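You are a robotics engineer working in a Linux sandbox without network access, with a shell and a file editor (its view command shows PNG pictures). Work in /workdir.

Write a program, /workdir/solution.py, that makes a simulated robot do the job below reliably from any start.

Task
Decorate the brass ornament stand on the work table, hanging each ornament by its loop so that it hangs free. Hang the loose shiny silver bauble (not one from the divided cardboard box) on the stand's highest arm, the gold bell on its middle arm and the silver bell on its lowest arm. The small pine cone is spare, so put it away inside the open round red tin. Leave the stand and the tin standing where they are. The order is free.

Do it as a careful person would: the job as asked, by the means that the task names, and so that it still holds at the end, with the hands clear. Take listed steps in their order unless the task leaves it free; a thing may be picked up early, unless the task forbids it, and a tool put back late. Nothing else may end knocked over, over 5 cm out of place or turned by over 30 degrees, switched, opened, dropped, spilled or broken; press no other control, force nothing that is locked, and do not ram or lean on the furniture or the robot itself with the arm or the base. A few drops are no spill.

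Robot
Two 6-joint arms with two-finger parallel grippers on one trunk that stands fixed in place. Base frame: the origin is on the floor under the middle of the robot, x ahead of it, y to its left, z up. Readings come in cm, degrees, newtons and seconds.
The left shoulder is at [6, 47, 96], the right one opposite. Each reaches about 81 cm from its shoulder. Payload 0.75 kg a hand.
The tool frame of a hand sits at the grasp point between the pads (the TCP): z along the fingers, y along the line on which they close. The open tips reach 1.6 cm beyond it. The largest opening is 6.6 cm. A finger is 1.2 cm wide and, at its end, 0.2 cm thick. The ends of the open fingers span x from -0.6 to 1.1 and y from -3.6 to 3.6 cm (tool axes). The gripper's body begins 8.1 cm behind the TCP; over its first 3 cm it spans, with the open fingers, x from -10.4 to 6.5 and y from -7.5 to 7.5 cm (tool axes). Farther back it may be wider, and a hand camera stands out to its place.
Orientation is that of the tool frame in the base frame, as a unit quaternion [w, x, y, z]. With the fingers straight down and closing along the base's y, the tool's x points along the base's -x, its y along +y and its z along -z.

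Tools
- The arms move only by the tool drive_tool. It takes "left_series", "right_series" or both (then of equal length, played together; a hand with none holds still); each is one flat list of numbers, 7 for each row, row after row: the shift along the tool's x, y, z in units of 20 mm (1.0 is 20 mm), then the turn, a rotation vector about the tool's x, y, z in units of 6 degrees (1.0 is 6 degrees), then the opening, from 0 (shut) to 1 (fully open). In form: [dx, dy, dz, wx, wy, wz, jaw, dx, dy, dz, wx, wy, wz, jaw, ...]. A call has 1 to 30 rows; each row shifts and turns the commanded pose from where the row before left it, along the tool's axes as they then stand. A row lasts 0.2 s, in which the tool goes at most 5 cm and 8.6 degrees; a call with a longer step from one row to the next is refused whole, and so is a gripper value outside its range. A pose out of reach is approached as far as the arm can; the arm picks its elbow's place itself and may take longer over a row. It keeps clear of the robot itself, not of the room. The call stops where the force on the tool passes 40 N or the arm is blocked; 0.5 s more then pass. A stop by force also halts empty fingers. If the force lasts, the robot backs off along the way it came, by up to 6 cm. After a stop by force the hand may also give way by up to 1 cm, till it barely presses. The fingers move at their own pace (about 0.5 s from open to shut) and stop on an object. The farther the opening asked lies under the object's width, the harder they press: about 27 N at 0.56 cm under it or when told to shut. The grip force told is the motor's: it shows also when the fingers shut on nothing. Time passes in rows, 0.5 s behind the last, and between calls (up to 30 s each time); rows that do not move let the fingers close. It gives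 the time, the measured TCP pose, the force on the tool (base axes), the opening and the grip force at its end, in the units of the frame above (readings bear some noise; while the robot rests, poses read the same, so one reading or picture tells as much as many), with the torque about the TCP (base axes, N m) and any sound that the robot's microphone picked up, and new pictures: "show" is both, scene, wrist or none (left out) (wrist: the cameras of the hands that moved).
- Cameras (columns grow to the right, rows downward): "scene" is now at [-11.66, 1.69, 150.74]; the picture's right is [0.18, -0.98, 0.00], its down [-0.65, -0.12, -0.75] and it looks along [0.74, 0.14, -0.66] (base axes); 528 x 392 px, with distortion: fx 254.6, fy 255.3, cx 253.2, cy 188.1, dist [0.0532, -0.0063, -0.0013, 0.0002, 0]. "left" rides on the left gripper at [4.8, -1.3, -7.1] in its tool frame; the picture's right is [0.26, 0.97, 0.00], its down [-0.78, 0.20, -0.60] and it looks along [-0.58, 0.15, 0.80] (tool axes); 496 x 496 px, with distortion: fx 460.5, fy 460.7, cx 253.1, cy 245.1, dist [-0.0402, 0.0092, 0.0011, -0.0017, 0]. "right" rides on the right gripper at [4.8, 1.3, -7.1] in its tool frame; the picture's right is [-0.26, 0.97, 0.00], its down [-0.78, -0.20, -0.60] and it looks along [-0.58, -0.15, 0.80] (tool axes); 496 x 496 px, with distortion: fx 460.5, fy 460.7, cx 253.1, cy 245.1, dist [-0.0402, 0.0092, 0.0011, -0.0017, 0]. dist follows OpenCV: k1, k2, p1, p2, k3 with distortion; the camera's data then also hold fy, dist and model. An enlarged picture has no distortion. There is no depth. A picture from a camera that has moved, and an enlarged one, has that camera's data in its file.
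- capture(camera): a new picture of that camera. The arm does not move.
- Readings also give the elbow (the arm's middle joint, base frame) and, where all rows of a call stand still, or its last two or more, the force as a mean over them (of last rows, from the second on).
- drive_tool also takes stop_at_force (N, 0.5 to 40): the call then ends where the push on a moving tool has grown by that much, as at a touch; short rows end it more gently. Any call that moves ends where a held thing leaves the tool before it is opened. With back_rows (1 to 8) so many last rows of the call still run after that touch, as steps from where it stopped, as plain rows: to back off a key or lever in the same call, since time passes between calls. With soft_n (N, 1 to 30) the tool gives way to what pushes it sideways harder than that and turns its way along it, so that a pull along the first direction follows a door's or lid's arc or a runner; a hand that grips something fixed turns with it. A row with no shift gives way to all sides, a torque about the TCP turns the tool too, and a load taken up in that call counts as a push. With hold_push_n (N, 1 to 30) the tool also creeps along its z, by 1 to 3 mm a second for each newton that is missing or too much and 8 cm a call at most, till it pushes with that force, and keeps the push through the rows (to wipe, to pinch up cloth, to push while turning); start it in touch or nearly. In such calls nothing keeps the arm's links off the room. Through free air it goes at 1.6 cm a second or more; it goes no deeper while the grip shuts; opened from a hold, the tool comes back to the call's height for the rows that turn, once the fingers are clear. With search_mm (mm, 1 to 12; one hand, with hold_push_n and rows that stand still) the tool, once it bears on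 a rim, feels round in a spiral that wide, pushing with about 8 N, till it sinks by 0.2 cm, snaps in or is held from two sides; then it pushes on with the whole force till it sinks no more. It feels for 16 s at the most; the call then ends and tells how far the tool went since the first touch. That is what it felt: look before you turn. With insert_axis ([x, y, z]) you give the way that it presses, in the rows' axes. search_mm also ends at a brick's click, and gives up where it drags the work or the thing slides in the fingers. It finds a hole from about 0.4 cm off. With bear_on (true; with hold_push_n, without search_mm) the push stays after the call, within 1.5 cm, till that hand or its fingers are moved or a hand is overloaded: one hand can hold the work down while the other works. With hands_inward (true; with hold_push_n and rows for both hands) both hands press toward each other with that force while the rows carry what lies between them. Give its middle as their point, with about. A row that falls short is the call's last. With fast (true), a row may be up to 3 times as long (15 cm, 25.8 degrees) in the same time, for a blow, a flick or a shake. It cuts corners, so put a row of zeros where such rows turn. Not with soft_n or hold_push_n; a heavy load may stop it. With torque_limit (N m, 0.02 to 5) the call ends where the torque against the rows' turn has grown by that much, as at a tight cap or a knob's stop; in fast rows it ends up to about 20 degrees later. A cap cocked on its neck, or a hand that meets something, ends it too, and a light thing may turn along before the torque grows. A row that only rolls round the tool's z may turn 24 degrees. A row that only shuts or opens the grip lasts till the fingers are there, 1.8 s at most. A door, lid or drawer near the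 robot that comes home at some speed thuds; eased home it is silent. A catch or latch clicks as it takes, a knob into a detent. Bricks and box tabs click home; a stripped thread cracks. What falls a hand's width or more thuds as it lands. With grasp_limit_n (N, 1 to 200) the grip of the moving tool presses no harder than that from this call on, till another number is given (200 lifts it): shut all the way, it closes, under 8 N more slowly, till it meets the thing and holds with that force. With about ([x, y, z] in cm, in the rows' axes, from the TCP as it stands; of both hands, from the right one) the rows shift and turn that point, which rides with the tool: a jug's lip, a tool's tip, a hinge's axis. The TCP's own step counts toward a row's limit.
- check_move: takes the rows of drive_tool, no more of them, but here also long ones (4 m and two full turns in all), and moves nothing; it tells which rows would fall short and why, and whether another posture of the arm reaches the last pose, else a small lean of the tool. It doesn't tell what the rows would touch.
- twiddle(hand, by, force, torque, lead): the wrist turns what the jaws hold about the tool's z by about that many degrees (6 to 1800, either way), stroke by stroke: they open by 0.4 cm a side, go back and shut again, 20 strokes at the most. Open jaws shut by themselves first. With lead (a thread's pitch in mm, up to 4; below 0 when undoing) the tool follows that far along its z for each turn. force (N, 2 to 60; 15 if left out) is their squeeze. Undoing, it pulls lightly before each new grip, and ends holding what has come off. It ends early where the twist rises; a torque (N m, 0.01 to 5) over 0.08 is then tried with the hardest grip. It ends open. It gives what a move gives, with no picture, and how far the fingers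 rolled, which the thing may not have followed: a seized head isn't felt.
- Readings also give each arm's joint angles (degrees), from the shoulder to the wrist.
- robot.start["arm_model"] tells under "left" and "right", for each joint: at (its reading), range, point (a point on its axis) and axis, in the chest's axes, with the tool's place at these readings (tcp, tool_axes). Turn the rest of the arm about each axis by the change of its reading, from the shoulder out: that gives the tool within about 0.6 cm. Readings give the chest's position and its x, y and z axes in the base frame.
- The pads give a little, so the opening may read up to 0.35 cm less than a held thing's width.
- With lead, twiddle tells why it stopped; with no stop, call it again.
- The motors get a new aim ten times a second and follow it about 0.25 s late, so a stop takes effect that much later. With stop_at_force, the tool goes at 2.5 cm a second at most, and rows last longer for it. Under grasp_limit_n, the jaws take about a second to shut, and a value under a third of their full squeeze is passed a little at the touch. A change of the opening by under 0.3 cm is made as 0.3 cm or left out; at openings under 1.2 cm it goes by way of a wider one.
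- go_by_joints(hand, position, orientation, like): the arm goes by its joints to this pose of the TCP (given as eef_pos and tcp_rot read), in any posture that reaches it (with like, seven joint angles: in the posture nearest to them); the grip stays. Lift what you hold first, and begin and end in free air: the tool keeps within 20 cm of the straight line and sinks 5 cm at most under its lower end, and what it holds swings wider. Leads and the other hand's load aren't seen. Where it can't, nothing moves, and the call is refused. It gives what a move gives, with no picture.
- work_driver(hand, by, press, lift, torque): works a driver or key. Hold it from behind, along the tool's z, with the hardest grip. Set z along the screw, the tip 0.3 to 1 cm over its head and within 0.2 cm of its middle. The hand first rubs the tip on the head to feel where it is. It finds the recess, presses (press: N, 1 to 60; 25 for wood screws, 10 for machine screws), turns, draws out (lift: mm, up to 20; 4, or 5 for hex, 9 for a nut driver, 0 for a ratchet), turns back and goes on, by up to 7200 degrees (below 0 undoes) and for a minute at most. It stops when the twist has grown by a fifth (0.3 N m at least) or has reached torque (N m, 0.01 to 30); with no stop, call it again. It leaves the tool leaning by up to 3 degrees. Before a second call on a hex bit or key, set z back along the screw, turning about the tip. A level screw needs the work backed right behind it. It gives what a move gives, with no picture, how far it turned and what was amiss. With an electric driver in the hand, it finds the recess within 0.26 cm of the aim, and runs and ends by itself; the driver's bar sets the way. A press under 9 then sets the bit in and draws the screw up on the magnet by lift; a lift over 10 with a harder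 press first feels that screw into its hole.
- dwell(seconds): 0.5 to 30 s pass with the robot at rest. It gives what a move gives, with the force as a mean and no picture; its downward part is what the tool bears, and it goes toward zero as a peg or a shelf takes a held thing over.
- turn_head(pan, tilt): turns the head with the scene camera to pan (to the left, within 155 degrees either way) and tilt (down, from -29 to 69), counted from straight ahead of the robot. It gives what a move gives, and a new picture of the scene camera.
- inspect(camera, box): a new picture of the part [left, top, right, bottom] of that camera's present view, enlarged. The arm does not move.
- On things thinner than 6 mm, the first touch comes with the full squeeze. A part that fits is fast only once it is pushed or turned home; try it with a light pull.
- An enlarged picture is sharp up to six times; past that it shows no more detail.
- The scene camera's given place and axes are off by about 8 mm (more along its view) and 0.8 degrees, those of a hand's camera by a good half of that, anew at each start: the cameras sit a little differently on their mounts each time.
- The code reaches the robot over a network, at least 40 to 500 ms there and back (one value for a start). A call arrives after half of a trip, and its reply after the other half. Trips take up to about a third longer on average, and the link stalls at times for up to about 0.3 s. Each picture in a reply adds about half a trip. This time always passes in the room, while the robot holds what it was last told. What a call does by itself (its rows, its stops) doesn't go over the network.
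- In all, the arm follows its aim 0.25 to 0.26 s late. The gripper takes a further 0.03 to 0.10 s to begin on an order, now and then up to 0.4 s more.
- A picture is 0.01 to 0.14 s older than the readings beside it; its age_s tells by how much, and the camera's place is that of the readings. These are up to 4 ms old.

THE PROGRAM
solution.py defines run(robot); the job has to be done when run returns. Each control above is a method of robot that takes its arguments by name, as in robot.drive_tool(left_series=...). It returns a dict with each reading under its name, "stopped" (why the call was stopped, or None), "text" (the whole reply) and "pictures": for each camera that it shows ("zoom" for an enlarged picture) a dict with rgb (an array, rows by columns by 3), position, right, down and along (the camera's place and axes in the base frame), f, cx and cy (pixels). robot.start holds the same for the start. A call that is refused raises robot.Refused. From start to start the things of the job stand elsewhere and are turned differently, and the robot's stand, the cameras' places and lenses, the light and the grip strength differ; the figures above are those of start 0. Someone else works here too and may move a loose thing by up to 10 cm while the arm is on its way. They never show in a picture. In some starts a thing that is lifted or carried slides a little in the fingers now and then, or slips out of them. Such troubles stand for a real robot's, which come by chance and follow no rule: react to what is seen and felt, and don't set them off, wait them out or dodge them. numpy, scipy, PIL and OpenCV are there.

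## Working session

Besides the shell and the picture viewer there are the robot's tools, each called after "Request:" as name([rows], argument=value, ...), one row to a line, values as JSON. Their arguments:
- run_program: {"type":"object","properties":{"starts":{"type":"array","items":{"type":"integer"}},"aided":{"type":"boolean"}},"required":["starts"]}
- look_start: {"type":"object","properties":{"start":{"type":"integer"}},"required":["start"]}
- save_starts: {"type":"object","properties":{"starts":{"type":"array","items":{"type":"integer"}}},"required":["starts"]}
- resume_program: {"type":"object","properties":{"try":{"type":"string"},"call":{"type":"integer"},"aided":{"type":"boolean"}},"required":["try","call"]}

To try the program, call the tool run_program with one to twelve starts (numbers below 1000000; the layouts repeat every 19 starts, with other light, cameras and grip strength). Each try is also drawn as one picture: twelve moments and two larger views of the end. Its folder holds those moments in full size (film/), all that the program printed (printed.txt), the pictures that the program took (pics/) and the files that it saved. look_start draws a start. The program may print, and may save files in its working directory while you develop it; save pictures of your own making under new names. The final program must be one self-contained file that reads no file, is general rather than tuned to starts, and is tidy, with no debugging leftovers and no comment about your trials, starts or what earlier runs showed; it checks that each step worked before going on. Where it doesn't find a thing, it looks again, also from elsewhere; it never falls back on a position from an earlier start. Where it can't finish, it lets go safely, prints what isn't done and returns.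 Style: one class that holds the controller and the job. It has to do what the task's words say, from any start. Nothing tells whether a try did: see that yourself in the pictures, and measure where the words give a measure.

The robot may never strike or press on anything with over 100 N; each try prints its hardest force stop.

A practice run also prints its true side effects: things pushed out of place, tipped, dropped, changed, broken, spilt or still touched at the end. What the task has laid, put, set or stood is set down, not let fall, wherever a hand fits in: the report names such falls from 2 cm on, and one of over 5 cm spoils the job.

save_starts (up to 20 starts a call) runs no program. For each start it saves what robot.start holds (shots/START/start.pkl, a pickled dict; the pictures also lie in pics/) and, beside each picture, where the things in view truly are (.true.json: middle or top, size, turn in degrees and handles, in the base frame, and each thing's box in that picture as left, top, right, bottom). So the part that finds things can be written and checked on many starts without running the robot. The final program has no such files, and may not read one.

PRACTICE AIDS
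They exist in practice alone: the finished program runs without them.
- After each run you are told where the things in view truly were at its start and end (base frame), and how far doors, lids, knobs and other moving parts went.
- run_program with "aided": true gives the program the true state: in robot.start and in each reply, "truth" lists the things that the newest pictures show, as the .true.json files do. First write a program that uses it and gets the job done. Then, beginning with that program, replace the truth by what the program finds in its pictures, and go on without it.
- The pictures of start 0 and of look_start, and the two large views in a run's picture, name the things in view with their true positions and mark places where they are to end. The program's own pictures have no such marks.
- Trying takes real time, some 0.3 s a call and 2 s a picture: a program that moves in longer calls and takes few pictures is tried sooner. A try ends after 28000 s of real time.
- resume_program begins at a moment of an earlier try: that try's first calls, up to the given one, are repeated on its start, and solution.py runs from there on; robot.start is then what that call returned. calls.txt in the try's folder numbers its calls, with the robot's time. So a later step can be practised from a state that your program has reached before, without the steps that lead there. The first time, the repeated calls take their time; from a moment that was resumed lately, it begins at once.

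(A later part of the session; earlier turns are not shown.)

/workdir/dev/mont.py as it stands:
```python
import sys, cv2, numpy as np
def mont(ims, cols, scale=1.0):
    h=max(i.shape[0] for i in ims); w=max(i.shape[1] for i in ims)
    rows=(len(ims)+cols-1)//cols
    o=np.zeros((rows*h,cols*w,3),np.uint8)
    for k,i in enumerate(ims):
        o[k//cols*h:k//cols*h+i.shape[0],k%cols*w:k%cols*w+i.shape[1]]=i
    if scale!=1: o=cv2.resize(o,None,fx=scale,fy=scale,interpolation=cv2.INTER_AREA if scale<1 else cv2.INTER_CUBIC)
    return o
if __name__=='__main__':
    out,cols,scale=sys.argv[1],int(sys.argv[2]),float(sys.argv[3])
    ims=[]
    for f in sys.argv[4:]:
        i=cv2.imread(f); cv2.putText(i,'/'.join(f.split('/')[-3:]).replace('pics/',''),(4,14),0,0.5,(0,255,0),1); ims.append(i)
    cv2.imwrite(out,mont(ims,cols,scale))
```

Request:
run_program(starts=[0,8], aided=true)

```text
start 0: the program ran to its end; ended at 427 s after 183 calls; force stops 0; side effects: none; picture: runs/007_start0/film.png
truly, at the start (base frame, cm): shiny silver bauble middle [69.3, 21.3, 78.1], turned 135.0 degrees; top arm of the stand top [48.8, 3.5, 109.2], turned -135.0 degrees; gold bell ornament middle [56.9, 15.7, 80.6], turned 132.0 degrees; middle arm of the stand top [56.1, 5.2, 102.2], turned 160.0 degrees; silver bell ornament middle [38.9, -6.4, 80.6], turned 135.0 degrees; low arm of the stand top [47.2, -3.8, 96.2], turned -70.0 degrees; pine cone ornament middle [36.3, -13.1, 81.0], turned -46.0 degrees; round tin middle [59.0, -19.5, 78.7], turned -41.0 degrees
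truly, at the end (base frame, cm): shiny silver bauble middle [48.8, 3.5, 104.2], turned 47.0 degrees; top arm of the stand top [48.8, 3.5, 109.2], turned -135.0 degrees; gold bell ornament middle [64.0, 2.7, 80.6], turned 135.0 degrees; silver bell ornament middle [47.6, -3.5, 92.2], turned 113.0 degrees; low arm of the stand top [47.2, -3.8, 96.2], turned -70.0 degrees; pine cone ornament middle [60.3, -19.7, 81.4], turned -159.0 degrees; round tin middle [59.0, -19.5, 78.7], turned -41.0 degrees
truly, parts that move: right back drawer slides from 0 (shut) to 320 (open) mm: 0 at the start, 0 to 0 on the way, 0 at the end
gold bell: the left arm stopped: stopped in row 9 (left hand): the held thing left the tool; the commanded pose is now the measured one
silver bell: the loop cannot be seen
gold bell: no grasp leads to its place
gold bell: no grasp leads to its place
gold bell: no grasp leads to its place

start 8: the program ran to its end; ended at 120 s after 52 calls; force stops 1, the hardest at 40 N; side effects: bell on the floor; picture: runs/007_start8/film.png
truly, at the start (base frame, cm): shiny silver bauble middle [76.4, 28.3, 78.1], turned 135.0 degrees; top arm of the stand top [55.9, 10.6, 109.2], turned -135.0 degrees; gold bell ornament middle [65.1, 22.6, 80.6], turned -129.0 degrees; middle arm of the stand top [63.2, 12.2, 102.2], turned 160.0 degrees; silver bell ornament middle [46.0, 0.7, 80.6], turned 135.0 degrees; low arm of the stand top [54.2, 3.3, 96.2], turned -70.0 degrees; pine cone ornament middle [48.2, -6.9, 81.0], turned -119.0 degrees; round tin middle [65.3, -16.8, 78.7], turned 83.0 degrees
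truly, at the end (base frame, cm): shiny silver bauble middle [76.4, 28.3, 78.1], turned 135.0 degrees; top arm of the stand top [55.9, 10.6, 109.2], turned -135.0 degrees; gold bell ornament middle [22.0, 88.1, 1.7], turned 47.0 degrees; middle arm of the stand top [63.2, 12.2, 102.2], turned 160.0 degrees; silver bell ornament middle [46.0, 0.7, 80.6], turned 135.0 degrees; low arm of the stand top [54.2, 3.3, 96.2], turned -70.0 degrees; pine cone ornament middle [48.2, -6.9, 81.0], turned -119.0 degrees; round tin middle [65.3, -16.8, 78.7], turned 83.0 degrees; brass ornament stand middle [59.6, 6.9, 95.2], turned -45.0 degrees; right back drawer middle [89.2, 25.1, 58.4], slid to 0.0 (shut 0.0, open 32.0)
truly, parts that move: right back drawer slides from 0 (shut) to 320 (open) mm: 0 at the start, 0 to 0 on the way, 0 at the end
gold bell: the left arm stopped: stopped in row 1 (left hand): the force on the tool passed its limit at 40 N (the readings are from after the stop); the commanded pose is now the measured one
elf, *a, **k)
  File "solution.py", line 646, in follow
    self.drive(hand, commands + commands[-1:])
    ~~~~~~~~~~^^^^^^^^^^^^^^^^^^^^^^^^^^^^^^^^
  File "solution.py", line 632, in drive
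    raise RuntimeError(f"the {hand} arm stopped: {reply['stopped']}")
RuntimeError: the left arm stopped: stopped in row 7 (left hand): the held thing left the tool; the commanded pose is now the measured one
```

```bash
cd /workdir; ls runs/007_start0 | head -5; grep -v "learn " runs/007_start0/log.txt | cut -c1-215 | sed -n 1,75p
```

```text
calls.txt
film
film.png
log.txt
o001_0__survey.jpg
   4.9 c7   locate 1 _survey share 0.83 wire 0.79 seen 1.00 n 1 d [-0.66  0.15 -1.56 -0.19  1.17 -0.59]
   4.9 c7 truth tin [ 59.16 -19.26  75.81] [0. 0. 1.]
   4.9 c7 truth gold bell [57.42 15.96 75.86] [0. 0. 1.]
   4.9 c7 truth silver bauble [68.37 19.95 78.86] [ 0.66  0.64 -0.39]
   4.9 c7 truth silver bell [39.19 -5.95 75.86] [0. 0. 1.]
   4.9 c7 truth pine cone [ 36.52 -12.62  75.86] [0. 0. 1.]
   4.9 c7 calibrate left
  10.1 c8     follow left 4.0 dq [ 54.4  14.    8.1  23.2 -17.7 -19.3] err [-0.    0.46  0.19 -0.25 -0.32 -0.05] tcp [ 0.21 -0.02 -0.42] w 6.60
  10.1 c9   locate 2 learn_from_fingers share 0.94 wire 0.00 seen 0.95 n 1 d [-0.31 -0.38 -0.28  0.08 -0.1  -0.69]
  10.1 c9   locate 3 learn_from_stand share 0.82 wire 0.78 seen 1.00 n 1 d [ 0.35  0.51 -0.96  1.89 -0.36  1.01]
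  15.9 c10     follow left 4.0 dq [ 54.9  39.1 -23.4 -69.1   1.5  98.1] err [-0.03 -0.05  0.07  0.27 -0.11  0.09] tcp [-0.05  0.   -0.06] w 6.60
  15.9 c11   locate 4 learn_from_fingers share 0.93 wire 0.00 seen 0.95 n 1 d [ 0.04 -0.01 -0.04  0.19  0.14 -0.2 ]
  15.9 c11   locate 5 learn_from_stand share 0.80 wire 0.80 seen 0.79 n 1 d [-0.39 -0.12  0.28 -0.77 -0.63  0.53]
  21.1 c12     follow left 4.0 dq [-24.1 -29.9  73.8 -78.1 -35.1  -0.3] err [-0.04  0.95 -0.05 -0.54  0.37  0.28] tcp [ 0.06 -0.04 -0.42] w 6.60
  21.1 c13   locate 6 learn_from_fingers share 0.92 wire 0.00 seen 0.95 n 1 d [ 0.01  0.   -0.    0.2   0.04  0.09]
  21.1 c13   locate 7 learn_from_stand share 0.86 wire 0.88 seen 0.55 n 1 d [-0.43  0.19 -0.39  0.51  0.54 -0.25]
  29.4 c15     follow left 4.0 dq [-85.  -25.6 -59.4 124.6  51.1 -78.3] err [ 0.07  0.01 -0.28  0.11  0.33 -0.18] tcp [-0.04 -0.1   0.11] w 6.60
  29.4 c15 calibrate right
  33.4 c16     follow right 4.0 dq [46.9 23.8 -9.5 35.7  0.5  1.2] err [-0.12  0.34  0.19 -0.13 -0.04  0.27] tcp [ 0.18 -0.05 -0.35] w 6.60
  33.4 c17   locate 8 learn_from_fingers share 0.95 wire 0.00 seen 0.93 n 1 d [-0.53 -0.46 -0.21 -0.82 -0.17  0.39]
  33.4 c17   locate 9 learn_from_stand share 0.87 wire 0.84 seen 0.97 n 1 d [ 0.21  0.19 -0.42 -1.1   0.02  1.52]
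  38.8 c18     follow right 4.0 dq [ 57.8   3.5   7.9 -64.4 -35.1 105. ] err [ 0.08  0.29 -0.24  0.36  0.54 -0.26] tcp [-0.12  0.01 -0.22] w 6.60
  38.8 c19   locate 10 learn_from_fingers share 0.93 wire 0.00 seen 0.93 n 1 d [ 0.    0.01 -0.02 -0.32  0.26  0.03]
  38.8 c19   locate 11 learn_from_stand share 0.85 wire 0.79 seen 0.92 n 1 d [-0.21 -0.36 -0.27 -0.07  0.2  -1.05]
  50.2 c21     follow right 4.0 dq [-76.    7.6  42.1 136.4 -15.3  46.1] err [ 0.03 -0.24  0.54 -0.07 -0.91 -0.21] tcp [-0.19 -0.2  -0.35] w 6.60
  50.2 c22   locate 12 learn_from_fingers share 0.94 wire 0.00 seen 0.93 n 1 d [ 0.01 -0.01 -0.01 -0.22 -0.09 -0.29]
  50.2 c22   locate 13 learn_from_stand share 0.80 wire 0.88 seen 0.63 n 1 d [-0.33 -0.19 -0.12  0.14  0.44  0.17]
  62.1 c24     follow right 4.0 dq [ -28.9  -36.1  -41.4 -107.7   50.2 -152.2] err [-0.51  0.54 -0.13 -0.43  0.2  -0.47] tcp [ 0.01 -0.44 -0.21] w 6.60
  62.1 c28 truth tin [ 59.06 -19.49  75.88] [0. 0. 1.]
  62.1 c28 truth gold bell [57.07 15.71 75.93] [0. 0. 1.]
  62.1 c28 truth silver bauble [67.98 19.78 78.93] [ 0.65  0.65 -0.39]
  62.1 c28 truth silver bell [39.   -6.34 75.93] [0. 0. 1.]
  62.1 c28 truth pine cone [ 36.38 -13.03  75.93] [0. 0. 1.]
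  62.1 c28 handle gold bell
  62.1 c28 plan gold bell left True cost 2.6 | pick head -84 pitch 38 yz 0.00 xz -0.79 | goal head -86 pitch 38 yz 0.00 xz -0.79 tilt 0 yaw 30 q [  18.   52.   73.   64.   52. -107.] [ 28.  46.  49.  47.  62. -72.] 
  68.5 c29     follow right 4.0 dq [ 67.9  27.7  17.    8.8 -62.4 -27.9] err [-0.05 -0.17  0.01  0.42  0.23  0.24] tcp [-0.09 -0.02  0.1 ] w 6.60
  68.5 c29   watch right [-17.5  -16.63  29.56]
  74.8 c30     follow left 4.0 dq [  39.    63.9    0.7   38.5  -45.3 -105.4] err [ 0.06 -0.18  0.15  0.02 -0.4  -0.14] tcp [ 0.07 -0.01  0.09] w 6.60
  74.8 c31   locate 14 look_again share 0.68 wire 0.74 seen 1.00 n 1 d [-0.08 -0.48 -0.01  0.15 -0.15  1.47]
  74.8 c31 plan gold bell left True cost 2.3 | pick head -95 pitch 38 yz 0.00 xz -0.79 | goal head -88 pitch 38 yz 0.00 xz -0.79 tilt 0 yaw 20 q [  18.   58.   62.   57.   63. -106.] [ 28.  48.  46.  47.  65. -73.] 
  74.8 c31 pick_up left gold bell
  77.7 c32     follow left 4.0 dq [ -0.7  14.2 -19.5  16.3  17.5  -1.1] err [-0.08 -0.06  0.64 -0.18 -0.48 -0.15] tcp [-0.09  0.19 -0.35] w 6.60
  77.7 c33   locate 15 look_again share 0.71 wire 0.72 seen 0.76 n 1 d [-0.06  0.57  0.14 -0.02 -0.46 -0.52]
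  79.6 c34     follow left 0.8 dq [ 1.2  1.4 -0.9  0.8 -0.9 -0.3] err [-0.06  0.04 -0.27 -0.1   0.05  0.48] tcp [0.12 0.05 0.07] w 6.60
  82.2 c35     follow left 0.8 dq [ 2.9  3.5 -2.3  1.3 -2.7  0. ] err [-0.    0.08 -0.2  -0.1   0.3   0.06] tcp [-0.03 -0.01  0.03] w 6.60
  85.2 c36   jaw left 0 -> 3.53 13.1
  87.8 c37     follow left 1.5 dq [-0.1 -7.8  0.9 -3.1  3.8  6.7] err [ 0.17 -0.21 -0.48 -0.33  0.54  0.18] tcp [-0.07 -0.15  0.42] w 3.53
  87.8 c37 hang left gold bell
  90.5 c38   STOPPED drive_tool stopped in row 9 (left hand): the held thing left the tool; the commanded pose is now the measured one | clock: 90.5 left_eef_pos: [58.67, 12.31, 98.47] left_tcp_rot: [0.305, 0.622, 0
  90.5 c38   !! follow the left arm stopped: stopped in row 9 (left hand): the held thing left the tool; the commanded pose is now the measured one
  90.5 c38   !! travel the left arm stopped: stopped in row 9 (left hand): the held thing left the tool; the commanded pose is now the measured one
  90.5 c38   !! hang the left arm stopped: stopped in row 9 (left hand): the held thing left the tool; the commanded pose is now the measured one
  90.5 c38   !! handle the left arm stopped: stopped in row 9 (left hand): the held thing left the tool; the commanded pose is now the measured one
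  90.5 c38 clear_away
  94.3 c40   jaw left 6.6 -> 6.6 0.1
 100.5 c41     follow left 4.0 dq [-45.4 -70.8  40.4 -47.7  22.   73.8] err [-0.09 -0.25 -0.08  0.41 -0.05 -0.33] tcp [-0.04 -0.13  0.18] w 6.60
 105.9 c42     follow right 4.0 dq [-67.5 -28.3 -17.4  -8.6  62.6  27.9] err [-1.25 -0.31  0.36  1.22 -0.18 -0.8 ] tcp [-0.16 -0.11 -0.04] w 6.60
 105.9 c46 truth tin [ 59.06 -19.49  75.88] [0. 0. 1.]
 105.9 c46 truth gold bell [64.13  2.69 75.93] [0. 0. 1.]
 105.9 c46 truth silver bauble [67.98 19.78 78.93] [ 0.65  0.65 -0.39]
 105.9 c46 truth silver bell [39.   -6.34 75.93] [0. 0. 1.]
 105.9 c46 truth pine cone [ 36.38 -13.03  75.93] [0. 0. 1.]
 105.9 c46 handle silver bauble
 105.9 c46 plan silver bauble left True cost 4.3 | pick head -4 pitch 60 yz 0.05 xz 0.51 | goal head -75 pitch -40 yz -0.66 xz 0.38 tilt 0 yaw 0 q [  28.   61.   46.  -18.   45. -142.] [ 37.  51.  84. 149.  92. -32.
 113.6 c47     follow right 4.0 dq [ 96.1  47.5 -34.5 -21.2 -24.7  91.3] err [ 0.11 -0.06 -0.9  -1.5   0.39  1.34] tcp [ 0.32 -0.2   0.78] w 6.60
 113.6 c47   watch right [-29.02   5.67  44.5 ]
 122.2 c49     follow left 4.0 dq [  45.9   78.4  -38.9   -9.1  -41.3 -123.4] err [ 0.03 -0.13  0.87 -0.05 -0.17 -0.17] tcp [-0.26  0.07 -0.41] w 6.60
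 122.2 c50   locate 16 look_again share 0.73 wire 0.75 seen 1.00 n 1 d [-0.14 -0.07  0.06  1.57 -0.4  -0.06]
 122.2 c50 plan silver bauble left True cost 4.1 | pick head 3 pitch 40 yz -0.01 xz -0.77 | goal head -91 pitch -44 yz 0.65 xz -0.32 tilt 10 yaw 0 q [ 32.  57.  64. -64.  29.  85.] [ 34.  56.  77. 139. 100. 158.] cp
 122.2 c50 pick_up left silver bauble
 132.5 c52     follow left 4.0 dq [ 14.   -6.3  30.3 -60.9 -23.9 216.3] err [-0.11 -0.07 -0.04  0.67 -0.12  0.21] tcp [0.01 0.04 0.01] w 6.60
 132.5 c53   locate 17 look_again share 0.61 wire 0.72 seen 0.89 n 1 d [ 0.6   0.03  0.01 -2.53  0.72 -1.61]
 134.9 c54     follow left 0.8 dq [-1.3  4.4 -6.1  2.2 -0.3 -4.5] err [ 0.17 -0.   -0.06  0.68 -0.12 -0.67] tcp [-0.12 -0.24 -0.05] w 6.60
 136.2 c55     follow left 0.8 dq [-0.2  0.   0.1 -0.7  0.1  0.7] err [-0.    0.24 -0.01  1.12  0.06 -0.71] tcp [-0.17  0.03 -0.42] w 6.60
 137.7 c56     follow left 0.8 dq [ 0.  -0.2  0.  -1.1 -0.1  0.7] err [-0.09 -0.22  0.2  -1.27 -0.02  1.11] tcp [0.14 0.13 0.29] w 6.60
```

View /workdir/runs/007_start0/film.png

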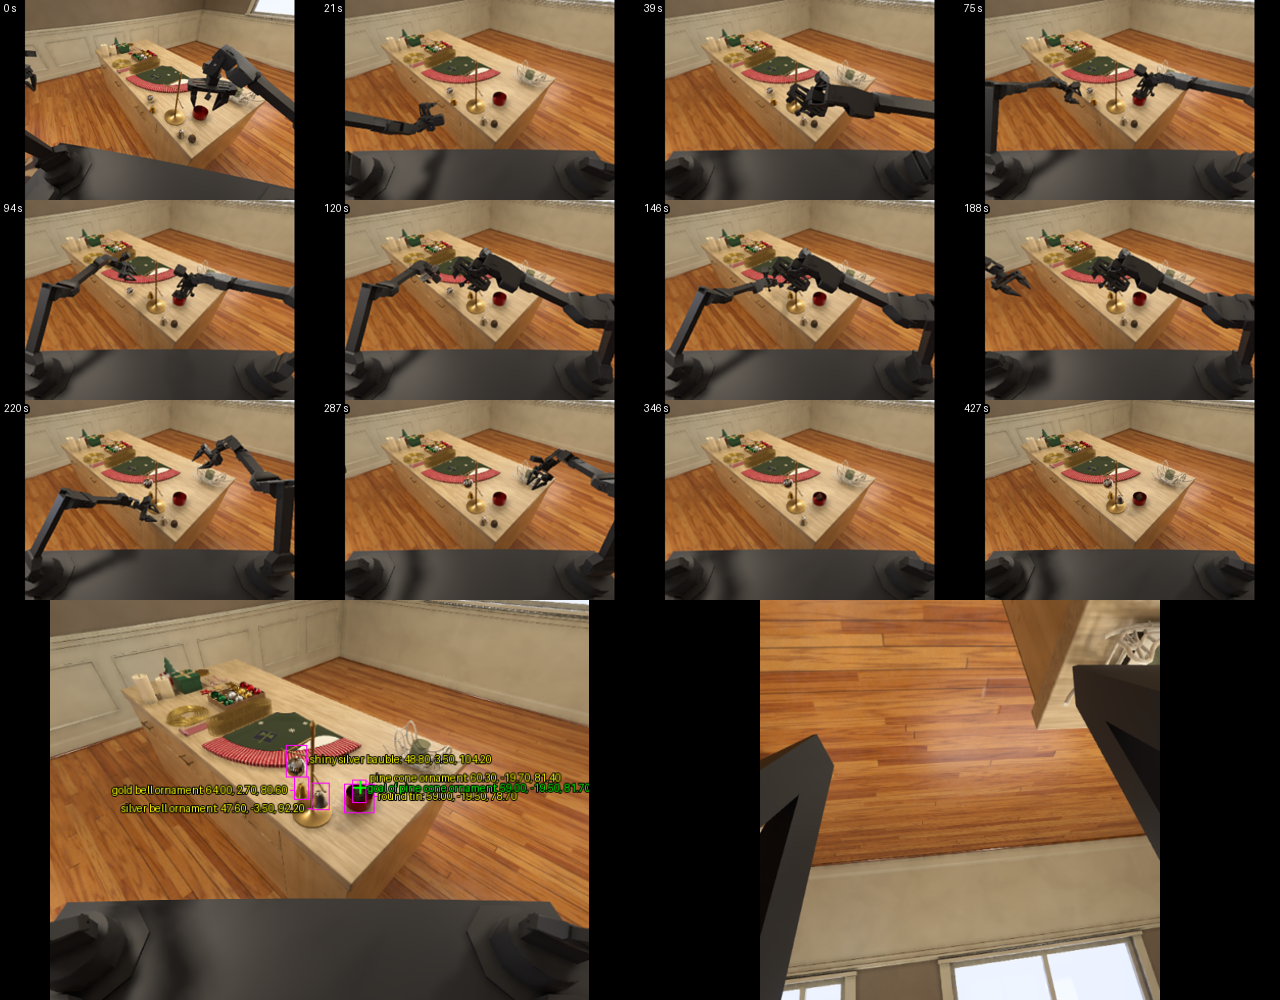

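```bash
cd /workdir; grep -v "learn " runs/007_start0/log.txt | grep -v "truth " | cut -c1-200 | sed -n '61,200p' | sed -e 's/  */ /g' | cut -c1-170 | grep -v "follow.* 4.0 "; echo; grep -E "^ *3[6-9] |^ *40 " runs/007_start0/calls.txt | cut -c1-300
```

```text
 139.0 c57 follow left 0.8 dq [ 0.1 0.2 -0.2 1.3 0. -1.1] err [ 0.11 0.07 -0.5 -0.09 0.15 -0.03] tcp [ 0.15 -0.19 0.26] w 6.60
 141.6 c58 follow left 0.8 dq [-1.7 6.9 -9. 4.3 -0.2 -5.8] err [ 0.13 -0.25 0.73 -1.06 -0.13 1.13] tcp [-0.18 -0.01 -0.06] w 6.60
 143.8 c59 jaw left 0 -> 5.73 12.2
 146.4 c60 follow left 1.5 dq [ -0.1 -7.4 -0. 9.8 4.2 -11.6] err [-0.02 0.12 -0.43 0.78 -0.04 -0.72] tcp [ 0.06 -0.14 0.06] w 5.73
 146.4 c60 hang left silver bauble
 162.4 c63 follow left 3.0 dq [ 1.3 -5.6 37. 190.7 77.4 80.5] err [ 0.02 0.19 0.05 -0.34 -0.31 -0.79] tcp [-0.04 -0.13 -0.29] w 5.39
 162.4 c64 locate 18 learn_from_stand share 0.82 wire 0.83 seen 0.57 n 1 d [-0.06 0.05 0.11 -0.07 -0.36 0.75]
 162.4 c64 locate 19 measure_grip share 0.75 wire 0.67 seen 0.74 n 1 d [ 0.44 1.06 -1.3 -1.17 -0.51 -2.84]
 162.4 c64 grip True change [ 0.36 0.08 -1.71 -0.05 -2.63 -1.67] loop in arm [15.26 -0.91 -1.19]
 164.6 c65 follow left 3.0 dq [ 2.2 -1.5 -1.8 3.8 -5.3 0.3] err [-0.07 0.31 0.03 -0.14 0.11 0.34] tcp [ 0.02 0.03 -0.3 ] w 5.39
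 165.9 c66 follow left 0.8 dq [ 0.1 -0.3 -0. 0.1 -0.1 -0.3] err [-0.03 -0.07 -0.01 -0.18 -0.26 0.15] tcp [ 0.01 -0.05 -0.01] w 5.39
 165.9 c67 locate 20 learn_from_stand share 0.82 wire 0.82 seen 0.57 n 1 d [-0.01 0.02 0.05 0.01 -0.28 0.26]
 165.9 c67 locate 21 measure_grip share 0.74 wire 0.67 seen 0.81 n 1 d [ 0.06 -0.04 0.02 0.59 -0.16 2.72]
 165.9 c67 grip True change [ 0.08 0.01 0.06 -0.28 1.86 2.05] loop in arm [13.13 0.02 0.41]
 168.5 c68 follow left 0.8 dq [-0.3 0.9 -1.4 -1.1 1.4 2.1] err [ 0.08 -0.05 0.07 0.37 0.17 -0.47] tcp [-0. 0.04 0.09] w 5.39
 172.7 c69 follow left 0.8 dq [ 1.2 8.2 -18.3 1.7 -8.9 5.7] err [ 0.25 0.27 -0.3 0.52 0.19 0.03] tcp [-0.04 -0.1 0.01] w 5.39
 172.7 c70 locate 22 learn_from_stand share 0.76 wire 0.76 seen 0.45 n 1 d [-0.01 0.01 0.05 -0.06 -0.2 0.53]
 172.7 c70 locate 23 measure_grip share 0.69 wire 0.66 seen 0.80 n 1 d [ 0. -0.05 0.03 -0.18 -0.57 0.3 ]
 172.7 c70 grip True change [-0.03 -0.02 0.05 -0.08 -0.27 0.61] loop in arm [7.28 0.11 0.44]
 175.5 c71 follow left 0.5 dq [-0.3 2.1 -0.5 -0.7 1.1 -0.9] err [ 0.04 -0.24 0.17 0.05 -0.1 -0.02] tcp [-0.03 -0.01 0.15] w 5.39
 175.5 c71 let_go left silver bauble
 177.5 c72 jaw left 6.6 -> 6.59 0.1
 180.7 c73 follow left 0.8 dq [-3.6 2.4 4.8 -3.1 7.4 -2.3] err [-0.14 0.14 -0.54 -0.28 0.05 -0.19] tcp [0.08 0.03 0.09] w 6.59
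 180.7 c73 clear_away
 198.7 c80 handle silver bell
 198.7 c80 plan silver bell left True cost 5.7 | pick head -105 pitch 30 yz 0.00 xz -0.87 | goal head 5 pitch 28 yz -0.17 xz -0.87 tilt 10 yaw 40 q [ 45. 56. 70. 76. 50. 
 209.4 c82 watch right [ 8.93 -31.23 37. ]
 217.4 c85 locate 24 look_again share 0.70 wire 0.81 seen 1.00 n 1 d [-0.08 -0.09 0.02 -0.68 -0.92 51.09]
 217.4 c85 plan silver bell left True cost 1.5 | pick head -101 pitch 30 yz 0.02 xz -0.87 | goal head 2 pitch 30 yz 0.00 xz -0.87 tilt 0 yaw 0 q [ 46. 55. 74. 80. 46. -11
 217.4 c85 pick_up left silver bell
 220.5 c87 locate 25 look_again share 0.51 wire 0.45 seen 0.72 n 1 d [ 0.13 0.34 0.05 -0.3 -0.15 10.54]
 222.4 c88 follow left 0.8 dq [ 1.4 2.2 -2.7 0.2 -0.9 0.4] err [ 0.06 -0.31 0.5 0.04 -0.1 0.16] tcp [-0.15 0.08 0.03] w 6.59
 225.0 c89 follow left 0.8 dq [ 2.9 5.1 -6.6 0.4 -2. 2. ] err [ 0.08 0.24 -0.64 -0.51 0.02 0.63] tcp [ 0.06 -0.16 0.02] w 6.59
 228.0 c90 jaw left 0 -> 3.58 12.8
 230.5 c91 follow left 1.5 dq [-0.1 -8.9 2.2 -6.1 1.3 9.1] err [ 0.2 0.08 -0.34 -0.33 0.01 -0.89] tcp [-0.11 -0.17 0.05] w 3.58
 230.5 c91 hang left silver bell
 243.6 c93 follow left 3.0 dq [ 28. 5.9 -24. -138.3 21.6 203.2] err [ 0.24 0.27 -0.37 0.61 0.58 0.04] tcp [-0.3 -0.02 -0.23] w 3.58
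 243.6 c94 locate 26 learn_from_stand share 0.88 wire 0.82 seen 0.74 n 1 d [-0.06 0.3 0.16 0.29 -0.24 -2.45]
 243.6 c94 locate 27 measure_grip share 0.56 wire 0.32 seen 0.90 n 1 d [ 0.15 0.12 -0.06 1.51 3.52 -26.74]
 243.6 c94 grip False change [ 0. 0. 0. -0. -0. 0.] loop in arm [15.06 -0.03 0.18]
 248.1 c95 watch right [ -1.97 -34.23 18. ]
 248.1 c96 locate 28 learn_from_stand share 0.81 wire 0.82 seen 0.57 n 1 d [-0.02 -0.02 0.22 -0.5 -0.16 -0.21]
 248.1 c96 locate 29 measure_grip share 0.61 wire 0.36 seen 0.81 n 1 d [ 0.02 0.99 -0.22 -3.34 0.26 27.49]
 248.1 c96 grip False change [ 0. 0. 0. -0. -0. 0.] loop in arm [15. 0.04 0.21]
 252.7 c97 watch right [-14.56 -22.05 42.51]
 252.7 c98 locate 30 learn_from_stand share 0.91 wire 0.88 seen 0.88 n 1 d [ 0.1 0.23 -0.01 -0.15 0.06 0.89]
 252.7 c98 locate 31 measure_grip share 0.59 wire 0.21 seen 0.81 n 1 d [ 0.2 0.04 -0.09 0.59 -0.32 1.22]
 252.7 c98 grip False change [ 0. 0. 0. -0. -0. 0.] loop in arm [14.98 0.05 0.2 ]
 256.7 c99 watch right [ -7.52 -38.44 31. ]
 256.7 c100 locate 32 learn_from_stand share 0.86 wire 0.88 seen 0.86 n 1 d [ 0.15 0.11 0.2 -0.34 0.04 -0.46]
 256.7 c100 locate 33 measure_grip share 0.63 wire 0.31 seen 0.74 n 1 d [ 0.08 1.17 -0.59 0.24 0.12 8.98]
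 256.7 c100 grip False change [ 0. 0. 0. -0. -0. 0.] loop in arm [14.98 0.09 0.17]
 256.7 c100 !! hang the loop cannot be seen
 256.7 c100 !! handle the loop cannot be seen
 256.7 c100 clear_away
 256.7 c100 set_down left silver bell
 269.4 c102 follow left 3.0 dq [ -28. -6.5 24.6 137.6 -22. -201.7] err [-0. -0.23 0.54 0.29 -0.65 -0.44] tcp [ 0.09 0.09 -0.08] w 3.56
 270.8 c103 follow left 0.8 dq [ 0. 0.2 -0.5 -0.3 0.6 0.4] err [-0.02 -0.06 0.07 -0.68 -0.47 0.29] tcp [ 0.13 0.11 -0.16] w 3.56
 274.3 c104 follow left 0.8 dq [ 0. 8.4 -1.2 7.2 -0.9 -9.9] err [-0.11 0.15 -0.38 -0.45 0.01 0.39] tcp [ 0.16 0.02 -0.02] w 3.56
 274.3 c104 let_go left silver bell
 276.7 c105 jaw left 6.6 -> 6.56 0.0
 279.9 c106 follow left 0.8 dq [-4.7 -7.4 9.1 -1. 3.4 -2.9] err [ 0.12 -0. -0.07 -0.09 0.35 -0.75] tcp [-0.2 -0.09 0.07] w 6.56
 294.8 c113 handle pine cone
 294.8 c113 plan pine cone right True cost 2.8 | pick head 110 pitch 70 yz 0.00 xz -0.34 | goal head -4 pitch 70 yz 0.00 xz -0.34 tilt 0 q [ 40. 30. 101. 26. 46. -89.] [ 
 303.3 c116 locate 34 look_again share 0.67 wire 0.64 seen 1.00 n 1 d [-0.1 -0.19 0.03 -0.29 0.27 -2.14]
 303.3 c116 plan pine cone right True cost 2.8 | pick head 109 pitch 70 yz 0.01 xz -0.34 | goal head -4 pitch 70 yz 0.00 xz -0.34 tilt 0 q [ 40. 30. 101. 26. 45. -86.] [ 
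 303.3 c116 pick_up right pine cone
 305.9 c118 locate 35 look_again share 0.75 wire 0.73 seen 0.86 n 1 d [-0.03 0.05 0.03 -0.04 0.55 2.01]
 308.0 c119 follow right 0.8 dq [ 0.8 2.3 -0. 1. -2.6 -1.8] err [ 0.08 0.17 -0.3 -0.18 -0.17 0.43] tcp [ 0.14 0.12 -0.01] w 6.60
 310.6 c120 follow right 0.8 dq [ 1.4 4.3 0.2 1.9 -4.3 -1.6] err [-0.09 -0.19 0.09 0.13 -0.08 -0.16] tcp [ 0.06 -0.01 0.12] w 6.60
 313.4 c121 jaw right 0 -> 4.27 12.3
 316.0 c122 follow right 1.5 dq [ 0. -7.5 -3.2 -4.1 10. 6. ] err [ 0.11 -0.04 0.2 -1.19 0.2 -0.15] tcp [-0.06 -0.33 -0.18] w 4.22
 316.0 c122 stow right pine cone
 324.5 c124 follow right 3.0 dq [ -9.1 23.4 -45.5 -35.5 11.8 121.5] err [ 1.65 -0.29 0.44 -0.01 -0.21 0.36] tcp [-0.88 1.5 0.06] w 4.22
 324.5 c126 locate 36 stow share 0.61 wire 0.00 seen 0.92 n 1 d [ 0.35 -0.16 -0.03 -0.14 -0.01 0.04]
 324.5 c126 locate 37 stow share 0.57 wire 0.00 seen 0.62 n 2 d [ 0.08 -0.01 -0.1 -0.03 0.19 -0.39]
 324.5 c126 set_down right pine cone
 326.3 c127 follow right 3.0 dq [-2. 1.1 -1.7 0.2 0.5 -0.9] err [ 0.05 0.12 -0.1 0.4 -0.12 0.01] tcp [-0.03 0.19 -0.09] w 4.22
 327.7 c128 follow right 0.8 dq [-0. -0.1 0.1 -0.4 0.1 -0. ] err [-0.04 -0.69 0.6 0.29 -0.21 -0.04] tcp [-0.12 -0. 0.36] w 4.22
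 329.1 c129 follow right 0.8 dq [ 0. 0.7 -0.6 -0.3 0.2 0. ] err [-0.13 0.03 -0.01 -0.28 -0.1 0.03] tcp [ 0.13 -0.17 -0. ] w 4.22
 332.4 c130 follow right 0.8 dq [ 0.1 3.5 5.1 -0.8 -8.2 2.4] err [-0.1 0.12 -0.54 -0.06 0.38 -0.05] tcp [ 0.16 -0.07 0.17] w 4.22
 334.4 c131 follow right 0.8 dq [ 0.1 1.5 1.5 -0.4 -2.8 0.8] err [-0.1 -0.1 0.15 -0.04 -0.29 0.22] tcp [ 0.08 -0.06 0.04] w 4.22
 334.4 c131 let_go right pine cone
 336.6 c132 jaw right 5.619999999999999 -> 5.62 0.1
 339.8 c133 follow right 0.8 dq [ 1.3 -7.3 3.6 0.2 4. 0.2] err [-0. 0.42 -0.45 -0.27 0.4 -0.1 ] tcp [ 0.07 -0.08 -0.18] w 5.62
 339.8 c133 clear_away
 348.7 c135 jaw right 6.6 -> 6.6 0.0
 348.7 c139 handle gold bell
 348.7 c139 !! plan no grasp leads to its place
 348.7 c139 !! handle no grasp leads to its place
 348.7 c139 clear_away
 348.7 c143 handle silver bell
 348.7 c143 plan silver bell right True cost 1.1 | pick head 15 pitch 38 yz 0.00 xz -0.79 | goal head -0 pitch 38 yz 0.00 xz -0.79 tilt 0 yaw 10 q [ 64. 37. 106. -95. 38.
 359.5 c145 watch left [ 8.48 24.99 18. ]
 366.0 c147 locate 38 look_again share 0.71 wire 0.80 seen 1.00 n 1 d [ 0.19 -0.11 -0.19 -0.21 -1.08 179.15]
 366.0 c147 plan silver bell right True cost 1.1 | pick head 27 pitch 38 yz 0.01 xz -0.79 | goal head 2 pitch 38 yz 0.00 xz -0.79 tilt 0 yaw 0 q [ 61. 35. 112. -116. 30. 
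 366.0 c147 pick_up right silver bell
 369.3 c149 locate 39 look_again share 0.70 wire 0.78 seen 0.76 n 1 d [-0.16 0.09 0.04 -0.26 0.03 -0.5 ]
 371.7 c150 follow right 0.8 dq [-3. 3.2 -2.8 -2.2 -0.3 1.3] err [-0.18 -0.08 -0. -0.38 0.2 -0.09] tcp [ 0.18 -0.05 0.15] w 6.60
 373.1 c151 follow right 0.8 dq [ 0.2 0.1 0. 0.4 -0.2 0.1] err [-0.13 0.09 -0.19 -1.28 0.17 -0.05] tcp [0.18 0.2 0.17] w 6.60
 374.6 c152 follow right 0.8 dq [ 0.1 -0.1 0.2 1.3 -0.2 0. ] err [ 0.08 0.06 0.31 -0.87 0.11 1.01] tcp [-0.13 -0.03 -0.1 ] w 6.60
 377.2 c153 follow right 0.8 dq [-2.6 5.8 -6.1 -2.2 -1.3 0.1] err [ 0.05 -0.24 0.2 0.18 -0.37 0.1 ] tcp [-0.16 -0.01 0.02] w 6.60
 380.4 c154 jaw right 0 -> 3.52 13.1
 383.4 c155 follow right 1.5 dq [ -0.1 -10.4 0.2 18.2 -2.7 -20.8] err [-0.05 0.24 -0.2 0.78 0.01 0.25] tcp [ 0.04 -0.05 -0.19] w 3.52
 383.4 c155 hang right silver bell
 389.5 c156 follow right 3.0 dq [ 4.8 -0.2 -15.8 32.7 24.7 -19.2] err [0.06 0.21 0.15 0.01 0.56 0.11] tcp [-0.05 -0.23 -0.24] w 3.53
 389.5 c157 locate 40 learn_from_stand share 0.85 wire 0.82 seen 0.25 n 1 d [-0.18 -0.12 0.18 0.3 -0.63 -3.05]
 389.5 c157 locate 41 measure_grip share 0.66 wire 0.73 seen 0.86 n 1 d [-0.38 -1.01 0.17 0.24 -0.91 5.88]
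 389.5 c157 grip True change [ 0.16 -1.01 -0.47 -4.75 -0.94 -3.47] loop in arm [15.68 1. 0.33]
 391.7 c158 follow right 3.0 dq [-2.1 1.9 -3.9 1.6 -4.5 -6.2] err [ 0.24 0.25 -0.58 0.12 0.55 -0.01] tcp [-0.04 0.19 0.11] w 3.53
 391.7 c159 locate 42 learn_from_stand share 0.87 wire 0.84 seen 0.25 n 1 d [-0.03 -0.09 0.03 0.3 0.12 -2.06]
 391.7 c159 locate 43 measure_grip share 0.69 wire 0.69 seen 0.85 n 1 d [-0.25 0.02 0.01 -0.13 0.26 2.03]
 391.7 c159 grip True change [ 0.14 0.05 -0.19 -1.52 0.28 -1.35] loop in arm [13.51 -0.3 0.51]
 393.9 c160 follow right 0.8 dq [-0.2 0.7 -0.9 0.2 1.3 0.9] err [-0.24 -0.51 0.97 -0.17 -0.34 -0.62] tcp [-0. -0.41 -0.08] w 3.53
 395.2 c161 follow right 0.8 dq [ 0.2 0.5 -1. 0.2 0.3 0.6] err [ 0.02 0.27 -0.56 0.14 0.34 -0.19] tcp [0.09 0.11 0.07] w 3.53
 396.6 c162 follow right 0.8 dq [-0. -0.3 0.6 -0.1 -0.3 0.2] err [ 0.12 0.13 -0.59 0.11 -0.28 0.28] tcp [0. 0.4 0.2] w 3.53
 398.0 c163 follow right 0.8 dq [-0.1 -0.1 0.6 -0.1 0.3 -0.3] err [ 0.07 -0.26 0.42 -0.19 0.16 0.35] tcp [-0.09 -0.17 0.04] w 3.53
 401.6 c164 follow right 0.8 dq [ -4.8 8.3 -14.6 4.6 -0.8 -10.2] err [-0.06 0.04 -0.21 0.36 0.01 -0.85] tcp [0.03 0.03 0.02] w 3.53
 401.6 c165 locate 44 learn_from_stand share 0.88 wire 0.87 seen 0.24 n 1 d [ 0.11 0.14 0.04 -0.21 0.23 0.1 ]
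 401.6 c165 locate 45 measure_grip share 0.67 wire 0.73 seen 0.83 n 1 d [ 0.15 0.16 -0.01 -0.15 0.83 -2.33]
 401.6 c165 grip True change [-0.12 0.15 0.18 1.86 0.84 1.4 ] loop in arm [ 6.99 -0.11 0.41]
 404.5 c166 follow right 0.5 dq [ 0.2 0.9 2.1 -2.5 -1.4 4.1] err [-0.08 -0.29 -0.06 0.18 -0.11 -0.24] tcp [0.05 0.02 0.3 ] w 3.53
 404.5 c166 let_go right silver bell
 406.9 c167 jaw right 6.6 -> 6.6 0.0

36 85.2 s drive_tool
37 87.8 s drive_tool
38 90.5 s drive_tool
39 91.3 s go_by_joints
40 94.3 s drive_tool
```

```bash
cd /workdir; grep -v "learn " runs/007_start8/log.txt | grep -v "truth " | sed -e 's/  */ /g' | cut -c1-330 | sed -n '24,52p'
```

```text
 55.6 c26 handle gold bell
 55.6 c26 plan gold bell left True cost 2.7 | pick head 3 pitch 38 yz 0.00 xz -0.79 | goal head -82 pitch 29 yz -0.09 xz -0.87 tilt 10 yaw 10 q [ 28. 48. 80. -75. 25. 101.] [ 16. 52. 41. 66. 66. -75.] cpu 0.4
 63.3 c27 follow right 4.0 dq [ 60.8 53.2 -22.2 20.6 -43.9 -44. ] err [-0.02 0.17 -0.2 -0.1 0.21 -0.62] tcp [ 0.03 -0.01 -0.09] w 6.60
 63.3 c27 watch right [-12.99 -19.78 29.56]
 69.5 c28 follow left 4.0 dq [ 66.4 56.3 20. -62.1 -58.8 92.9] err [-0.24 -0.25 -0.14 0.15 0.11 -0.63] tcp [0.2 0.13 0.28] w 6.60
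 69.5 c29 locate 14 look_again share 0.71 wire 0.74 seen 1.00 n 1 d [ 0.11 0.02 -0.3 -0.68 -0.01 1.34]
 69.5 c29 plan gold bell left True cost 3.0 | pick head 4 pitch 38 yz -0.01 xz -0.79 | goal head -82 pitch 29 yz -0.09 xz -0.87 tilt 10 yaw 10 q [ 28. 49. 79. -74. 26. 102.] [ 16. 52. 41. 66. 66. -75.] cpu 0.4
 69.5 c29 pick_up left gold bell
 72.8 c30 follow left 4.0 dq [-10.4 9.3 -13.8 -15.5 -8.6 15.1] err [-0.15 -0.21 -0.07 0.1 -0.29 0.37] tcp [0.11 0. 0.23] w 6.60
 72.8 c31 locate 15 look_again share 0.72 wire 0.83 seen 0.70 n 1 d [-0.27 0.06 -0.04 -0.34 0. -1.13]
 75.4 c32 follow left 0.8 dq [-0.9 3.3 -3.1 -0.4 -0.5 -0.8] err [ 0.31 0.15 0.2 -0.62 0.21 0.53] tcp [-0.19 -0.18 -0.19] w 6.60
 76.9 c33 follow left 0.8 dq [-0.3 -0.1 -0.2 0.6 -0.2 -0.5] err [-0.09 -0.25 -0.04 -0.19 -0.1 -0.3 ] tcp [0.12 0.01 0.3 ] w 6.60
 78.4 c34 follow left 0.8 dq [0.1 0.2 0. 0.2 0.1 0.3] err [ 0.25 -0.12 -0.21 1.01 -0.07 -0.36] tcp [-0.08 -0.3 0.13] w 6.60
 79.9 c35 follow left 0.8 dq [-0.2 0.1 0.2 -1. 0.1 0.4] err [-0.11 0.03 0.4 -0.07 -0.1 1.38] tcp [-0.15 0.19 -0.28] w 6.60
 82.6 c36 follow left 0.8 dq [-1.7 6.1 -8.1 2.3 -1.1 -5.2] err [ 0.18 -0.1 0.24 -0.39 0.19 -0.58] tcp [-0.12 -0.08 0.01] w 6.60
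 86.1 c37 jaw left 0 -> 3.56 12.2
 88.8 c38 follow left 1.5 dq [ -0. -8.1 0.2 15.2 2.2 -15.9] err [-0.08 0.02 0.14 -0.48 -0.1 0.61] tcp [ 0.02 0.09 -0.05] w 3.38
 88.8 c38 hang left gold bell
 98.3 c40 follow left 3.0 dq [ -19.6 13.6 -46.4 125.9 45.7 -161.3] err [-0. 0.86 -1.41 -0.51 0.57 0.02] tcp [ 0.09 0.03 -0.26] w 3.31
 98.3 c41 locate 16 learn_from_stand share 0.76 wire 0.79 seen 0.39 n 1 d [-0.04 0.05 0.12 0.22 0.06 0.37]
 98.3 c42 locate 17 measure_grip share 0.54 wire 0.65 seen 0.80 n 2 d [-0.06 -0.23 -0.15 -6.6 0.72 -1.61]
 98.3 c42 grip True change [ 0.27 0.04 0. 2.77 -6.2 -0.75] loop in arm [14.95 -0.02 -0.09]
 101.5 c43 follow left 3.0 dq [ 2.7 -3.1 1.7 -7.6 -2.3 4.6] err [ 0.04 0.23 -0.59 -0.07 0.15 -0.42] tcp [ 0.05 -0.05 0.1 ] w 3.31
 101.5 c44 locate 18 learn_from_stand share 0.75 wire 0.79 seen 0.38 n 1 d [-0.36 -0.55 0.04 -1.26 0.84 -0.59]
 101.5 c45 locate 19 measure_grip share 0.54 wire 0.81 seen 0.78 n 2 d [ 0.02 0.07 0.07 2.97 -1.35 0.29]
 101.5 c45 grip True change [-0.12 -0.08 0.01 -1.46 2.56 1.43] loop in arm [13.14 -0.01 0.6 ]
 105.0 c46 follow left 0.8 dq [-0.6 0.6 0.7 3.5 0.3 -0.2] err [ 0.02 -0.28 0.23 0.09 -0.04 -0.22] tcp [-0.05 -0.02 0.2 ] w 3.31
 106.5 c47 follow left 0.8 dq [-0. 0.3 -0.2 -0.1 0. 0.2] err [ 0.03 0.3 -0.1 0.07 0.26 -0. ] tcp [-0.08 -0.06 -0.27] w 3.31
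 108.0 c48 follow left 0.8 dq [-0. -0.3 0.1 -0.1 -0.3 0. ] err [-0.02 -0.17 0.34 0.01 -0.14 -0.16] tcp [-0.01 0.03 -0.01] w 3.31
```

```bash
cd /workdir; grep -v "learn " runs/007_start8/log.txt | grep -v "truth " | sed -e 's/  */ /g' | cut -c1-360 | sed -n '53,75p'; cd runs; python3 ../dev/mont.py ../v/a.png 5 0.95 007_start0/o015_0* 007_start0/o017_0* 007_start0/o019_0* 007_start0/o023_0* 007_start0/o024_0* 007_start0/o025_0* 007_start0/o027_0* 007_start0/o029_0* 007_start0/o031_0* 007_start0/o045_0* 007_start8/o017_0* 007_start8/o017_1* 007_start8/o019_0* 007_start8/o02[0-9]_*measure* 2>&1 | tail -1; ls 007_start8/pics | tail -12 | tr '\n' ' '
```

```text
 108.8 c49 STOPPED drive_tool stopped in row 1 (left hand): the force on the tool passed its limit at 40 N (the readings are from after the stop); the commanded pose is now the measured one | clock: 108.8 left_eef_pos: [65.98, 19.21, 101.56] left_tcp_rot: [0.382, 0.499, 0.692, -0.355] left_wrist_force: [-18.3, 2.8, -4.9] left_moment: [-0.16, -0.17, 0.28] lef
 108.8 c49 !! follow the left arm stopped: stopped in row 1 (left hand): the force on the tool passed its limit at 40 N (the readings are from after the stop); the commanded pose is now the measured one
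 108.8 c49 !! glide the left arm stopped: stopped in row 1 (left hand): the force on the tool passed its limit at 40 N (the readings are from after the stop); the commanded pose is now the measured one
 108.8 c49 !! hang the left arm stopped: stopped in row 1 (left hand): the force on the tool passed its limit at 40 N (the readings are from after the stop); the commanded pose is now the measured one
 108.8 c49 !! handle the left arm stopped: stopped in row 1 (left hand): the force on the tool passed its limit at 40 N (the readings are from after the stop); the commanded pose is now the measured one
 108.8 c49 clear_away
 109.8 c50 set_down left gold bell
 119.5 c52 STOPPED drive_tool stopped in row 7 (left hand): the held thing left the tool; the commanded pose is now the measured one | clock: 119.5 left_eef_pos: [64.87, 24.62, 86.89] left_tcp_rot: [0.386, -0.091, 0.918, -0.002] left_wrist_force: [-6.8, 4.8, 0.0] left_moment: [-0.25, -0.11, -0.21] left_gripper_width: 0.35 left_grip_force: 0.0 left_joint angl
 119.5 c52 !! follow the left arm stopped: stopped in row 7 (left hand): the held thing left the tool; the commanded pose is now the measured one
 119.5 c52 !! travel the left arm stopped: stopped in row 7 (left hand): the held thing left the tool; the commanded pose is now the measured one
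 119.5 c52 !! set_down the left arm stopped: stopped in row 7 (left hand): the held thing left the tool; the commanded pose is now the measured one
 119.5 c52 !! clear_away the left arm stopped: stopped in row 7 (left hand): the held thing left the tool; the commanded pose is now the measured one
 119.5 c52 Traceback (most recent call last):
 File "solution.py", line 1193, in run
 _run(robot)
 ~~~~^^^^^^^
 File "solution.py", line 1107, in run
 job.work()
 ~~~~~~~~^^
 File "solution.py", line 1102, in work
 self.clear_away()
 ~~~~~~~~~~~~~~~^^
 File "solution.py", line 1155, in g
AttributeError: 'NoneType' object has no attribute 'shape'
038_left.json 038_left.png 040_left.json 040_left.png 054_right.json 054_right.png 055_zoom.json 055_zoom.png 058_right.json 058_right.png 059_zoom.json 059_zoom.png 
```

View /workdir/v/a.png

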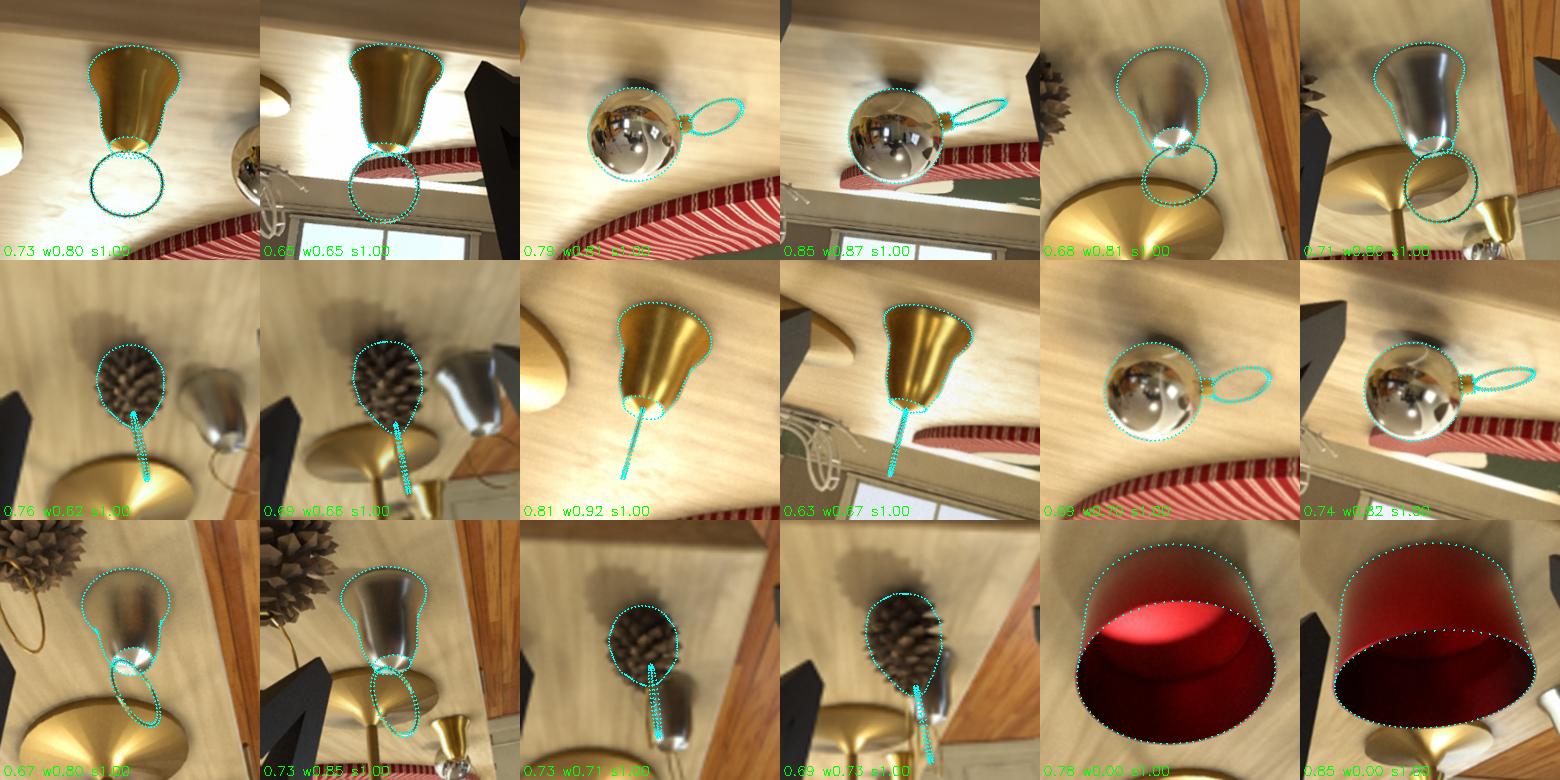

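```bash
cd /workdir; python3 - <<'E'
s=open('dev/mont.py').read()
s=s.replace("    ims=[]\n    for f in sys.argv[4:]:\n","    import os\n    ims=[]\n    if os.path.exists(out): os.remove(out)\n    for f in filter(os.path.exists,sys.argv[4:]):\n").replace("(4,14),0,0.5,(0,255,0),1)","(4,30),0,0.4,(0,255,0),1)")
open('dev/mont.py','w').write(s)
E
cd runs; python3 ../dev/mont.py ../v/a.png 5 0.95 007_start0/o015_0* 007_start0/o017_0* 007_start0/o019_0* 007_start0/o023_0* 007_start0/o024_0* 007_start0/o025_0* 007_start0/o027_0* 007_start0/o029_0* 007_start0/o031_0* 007_start0/o045_0* 007_start8/o017_0* 007_start8/o017_1* 007_start8/o019_0* 007_start8/o019_1* 007_start8/o015_0*
```

```text
(no output)
```

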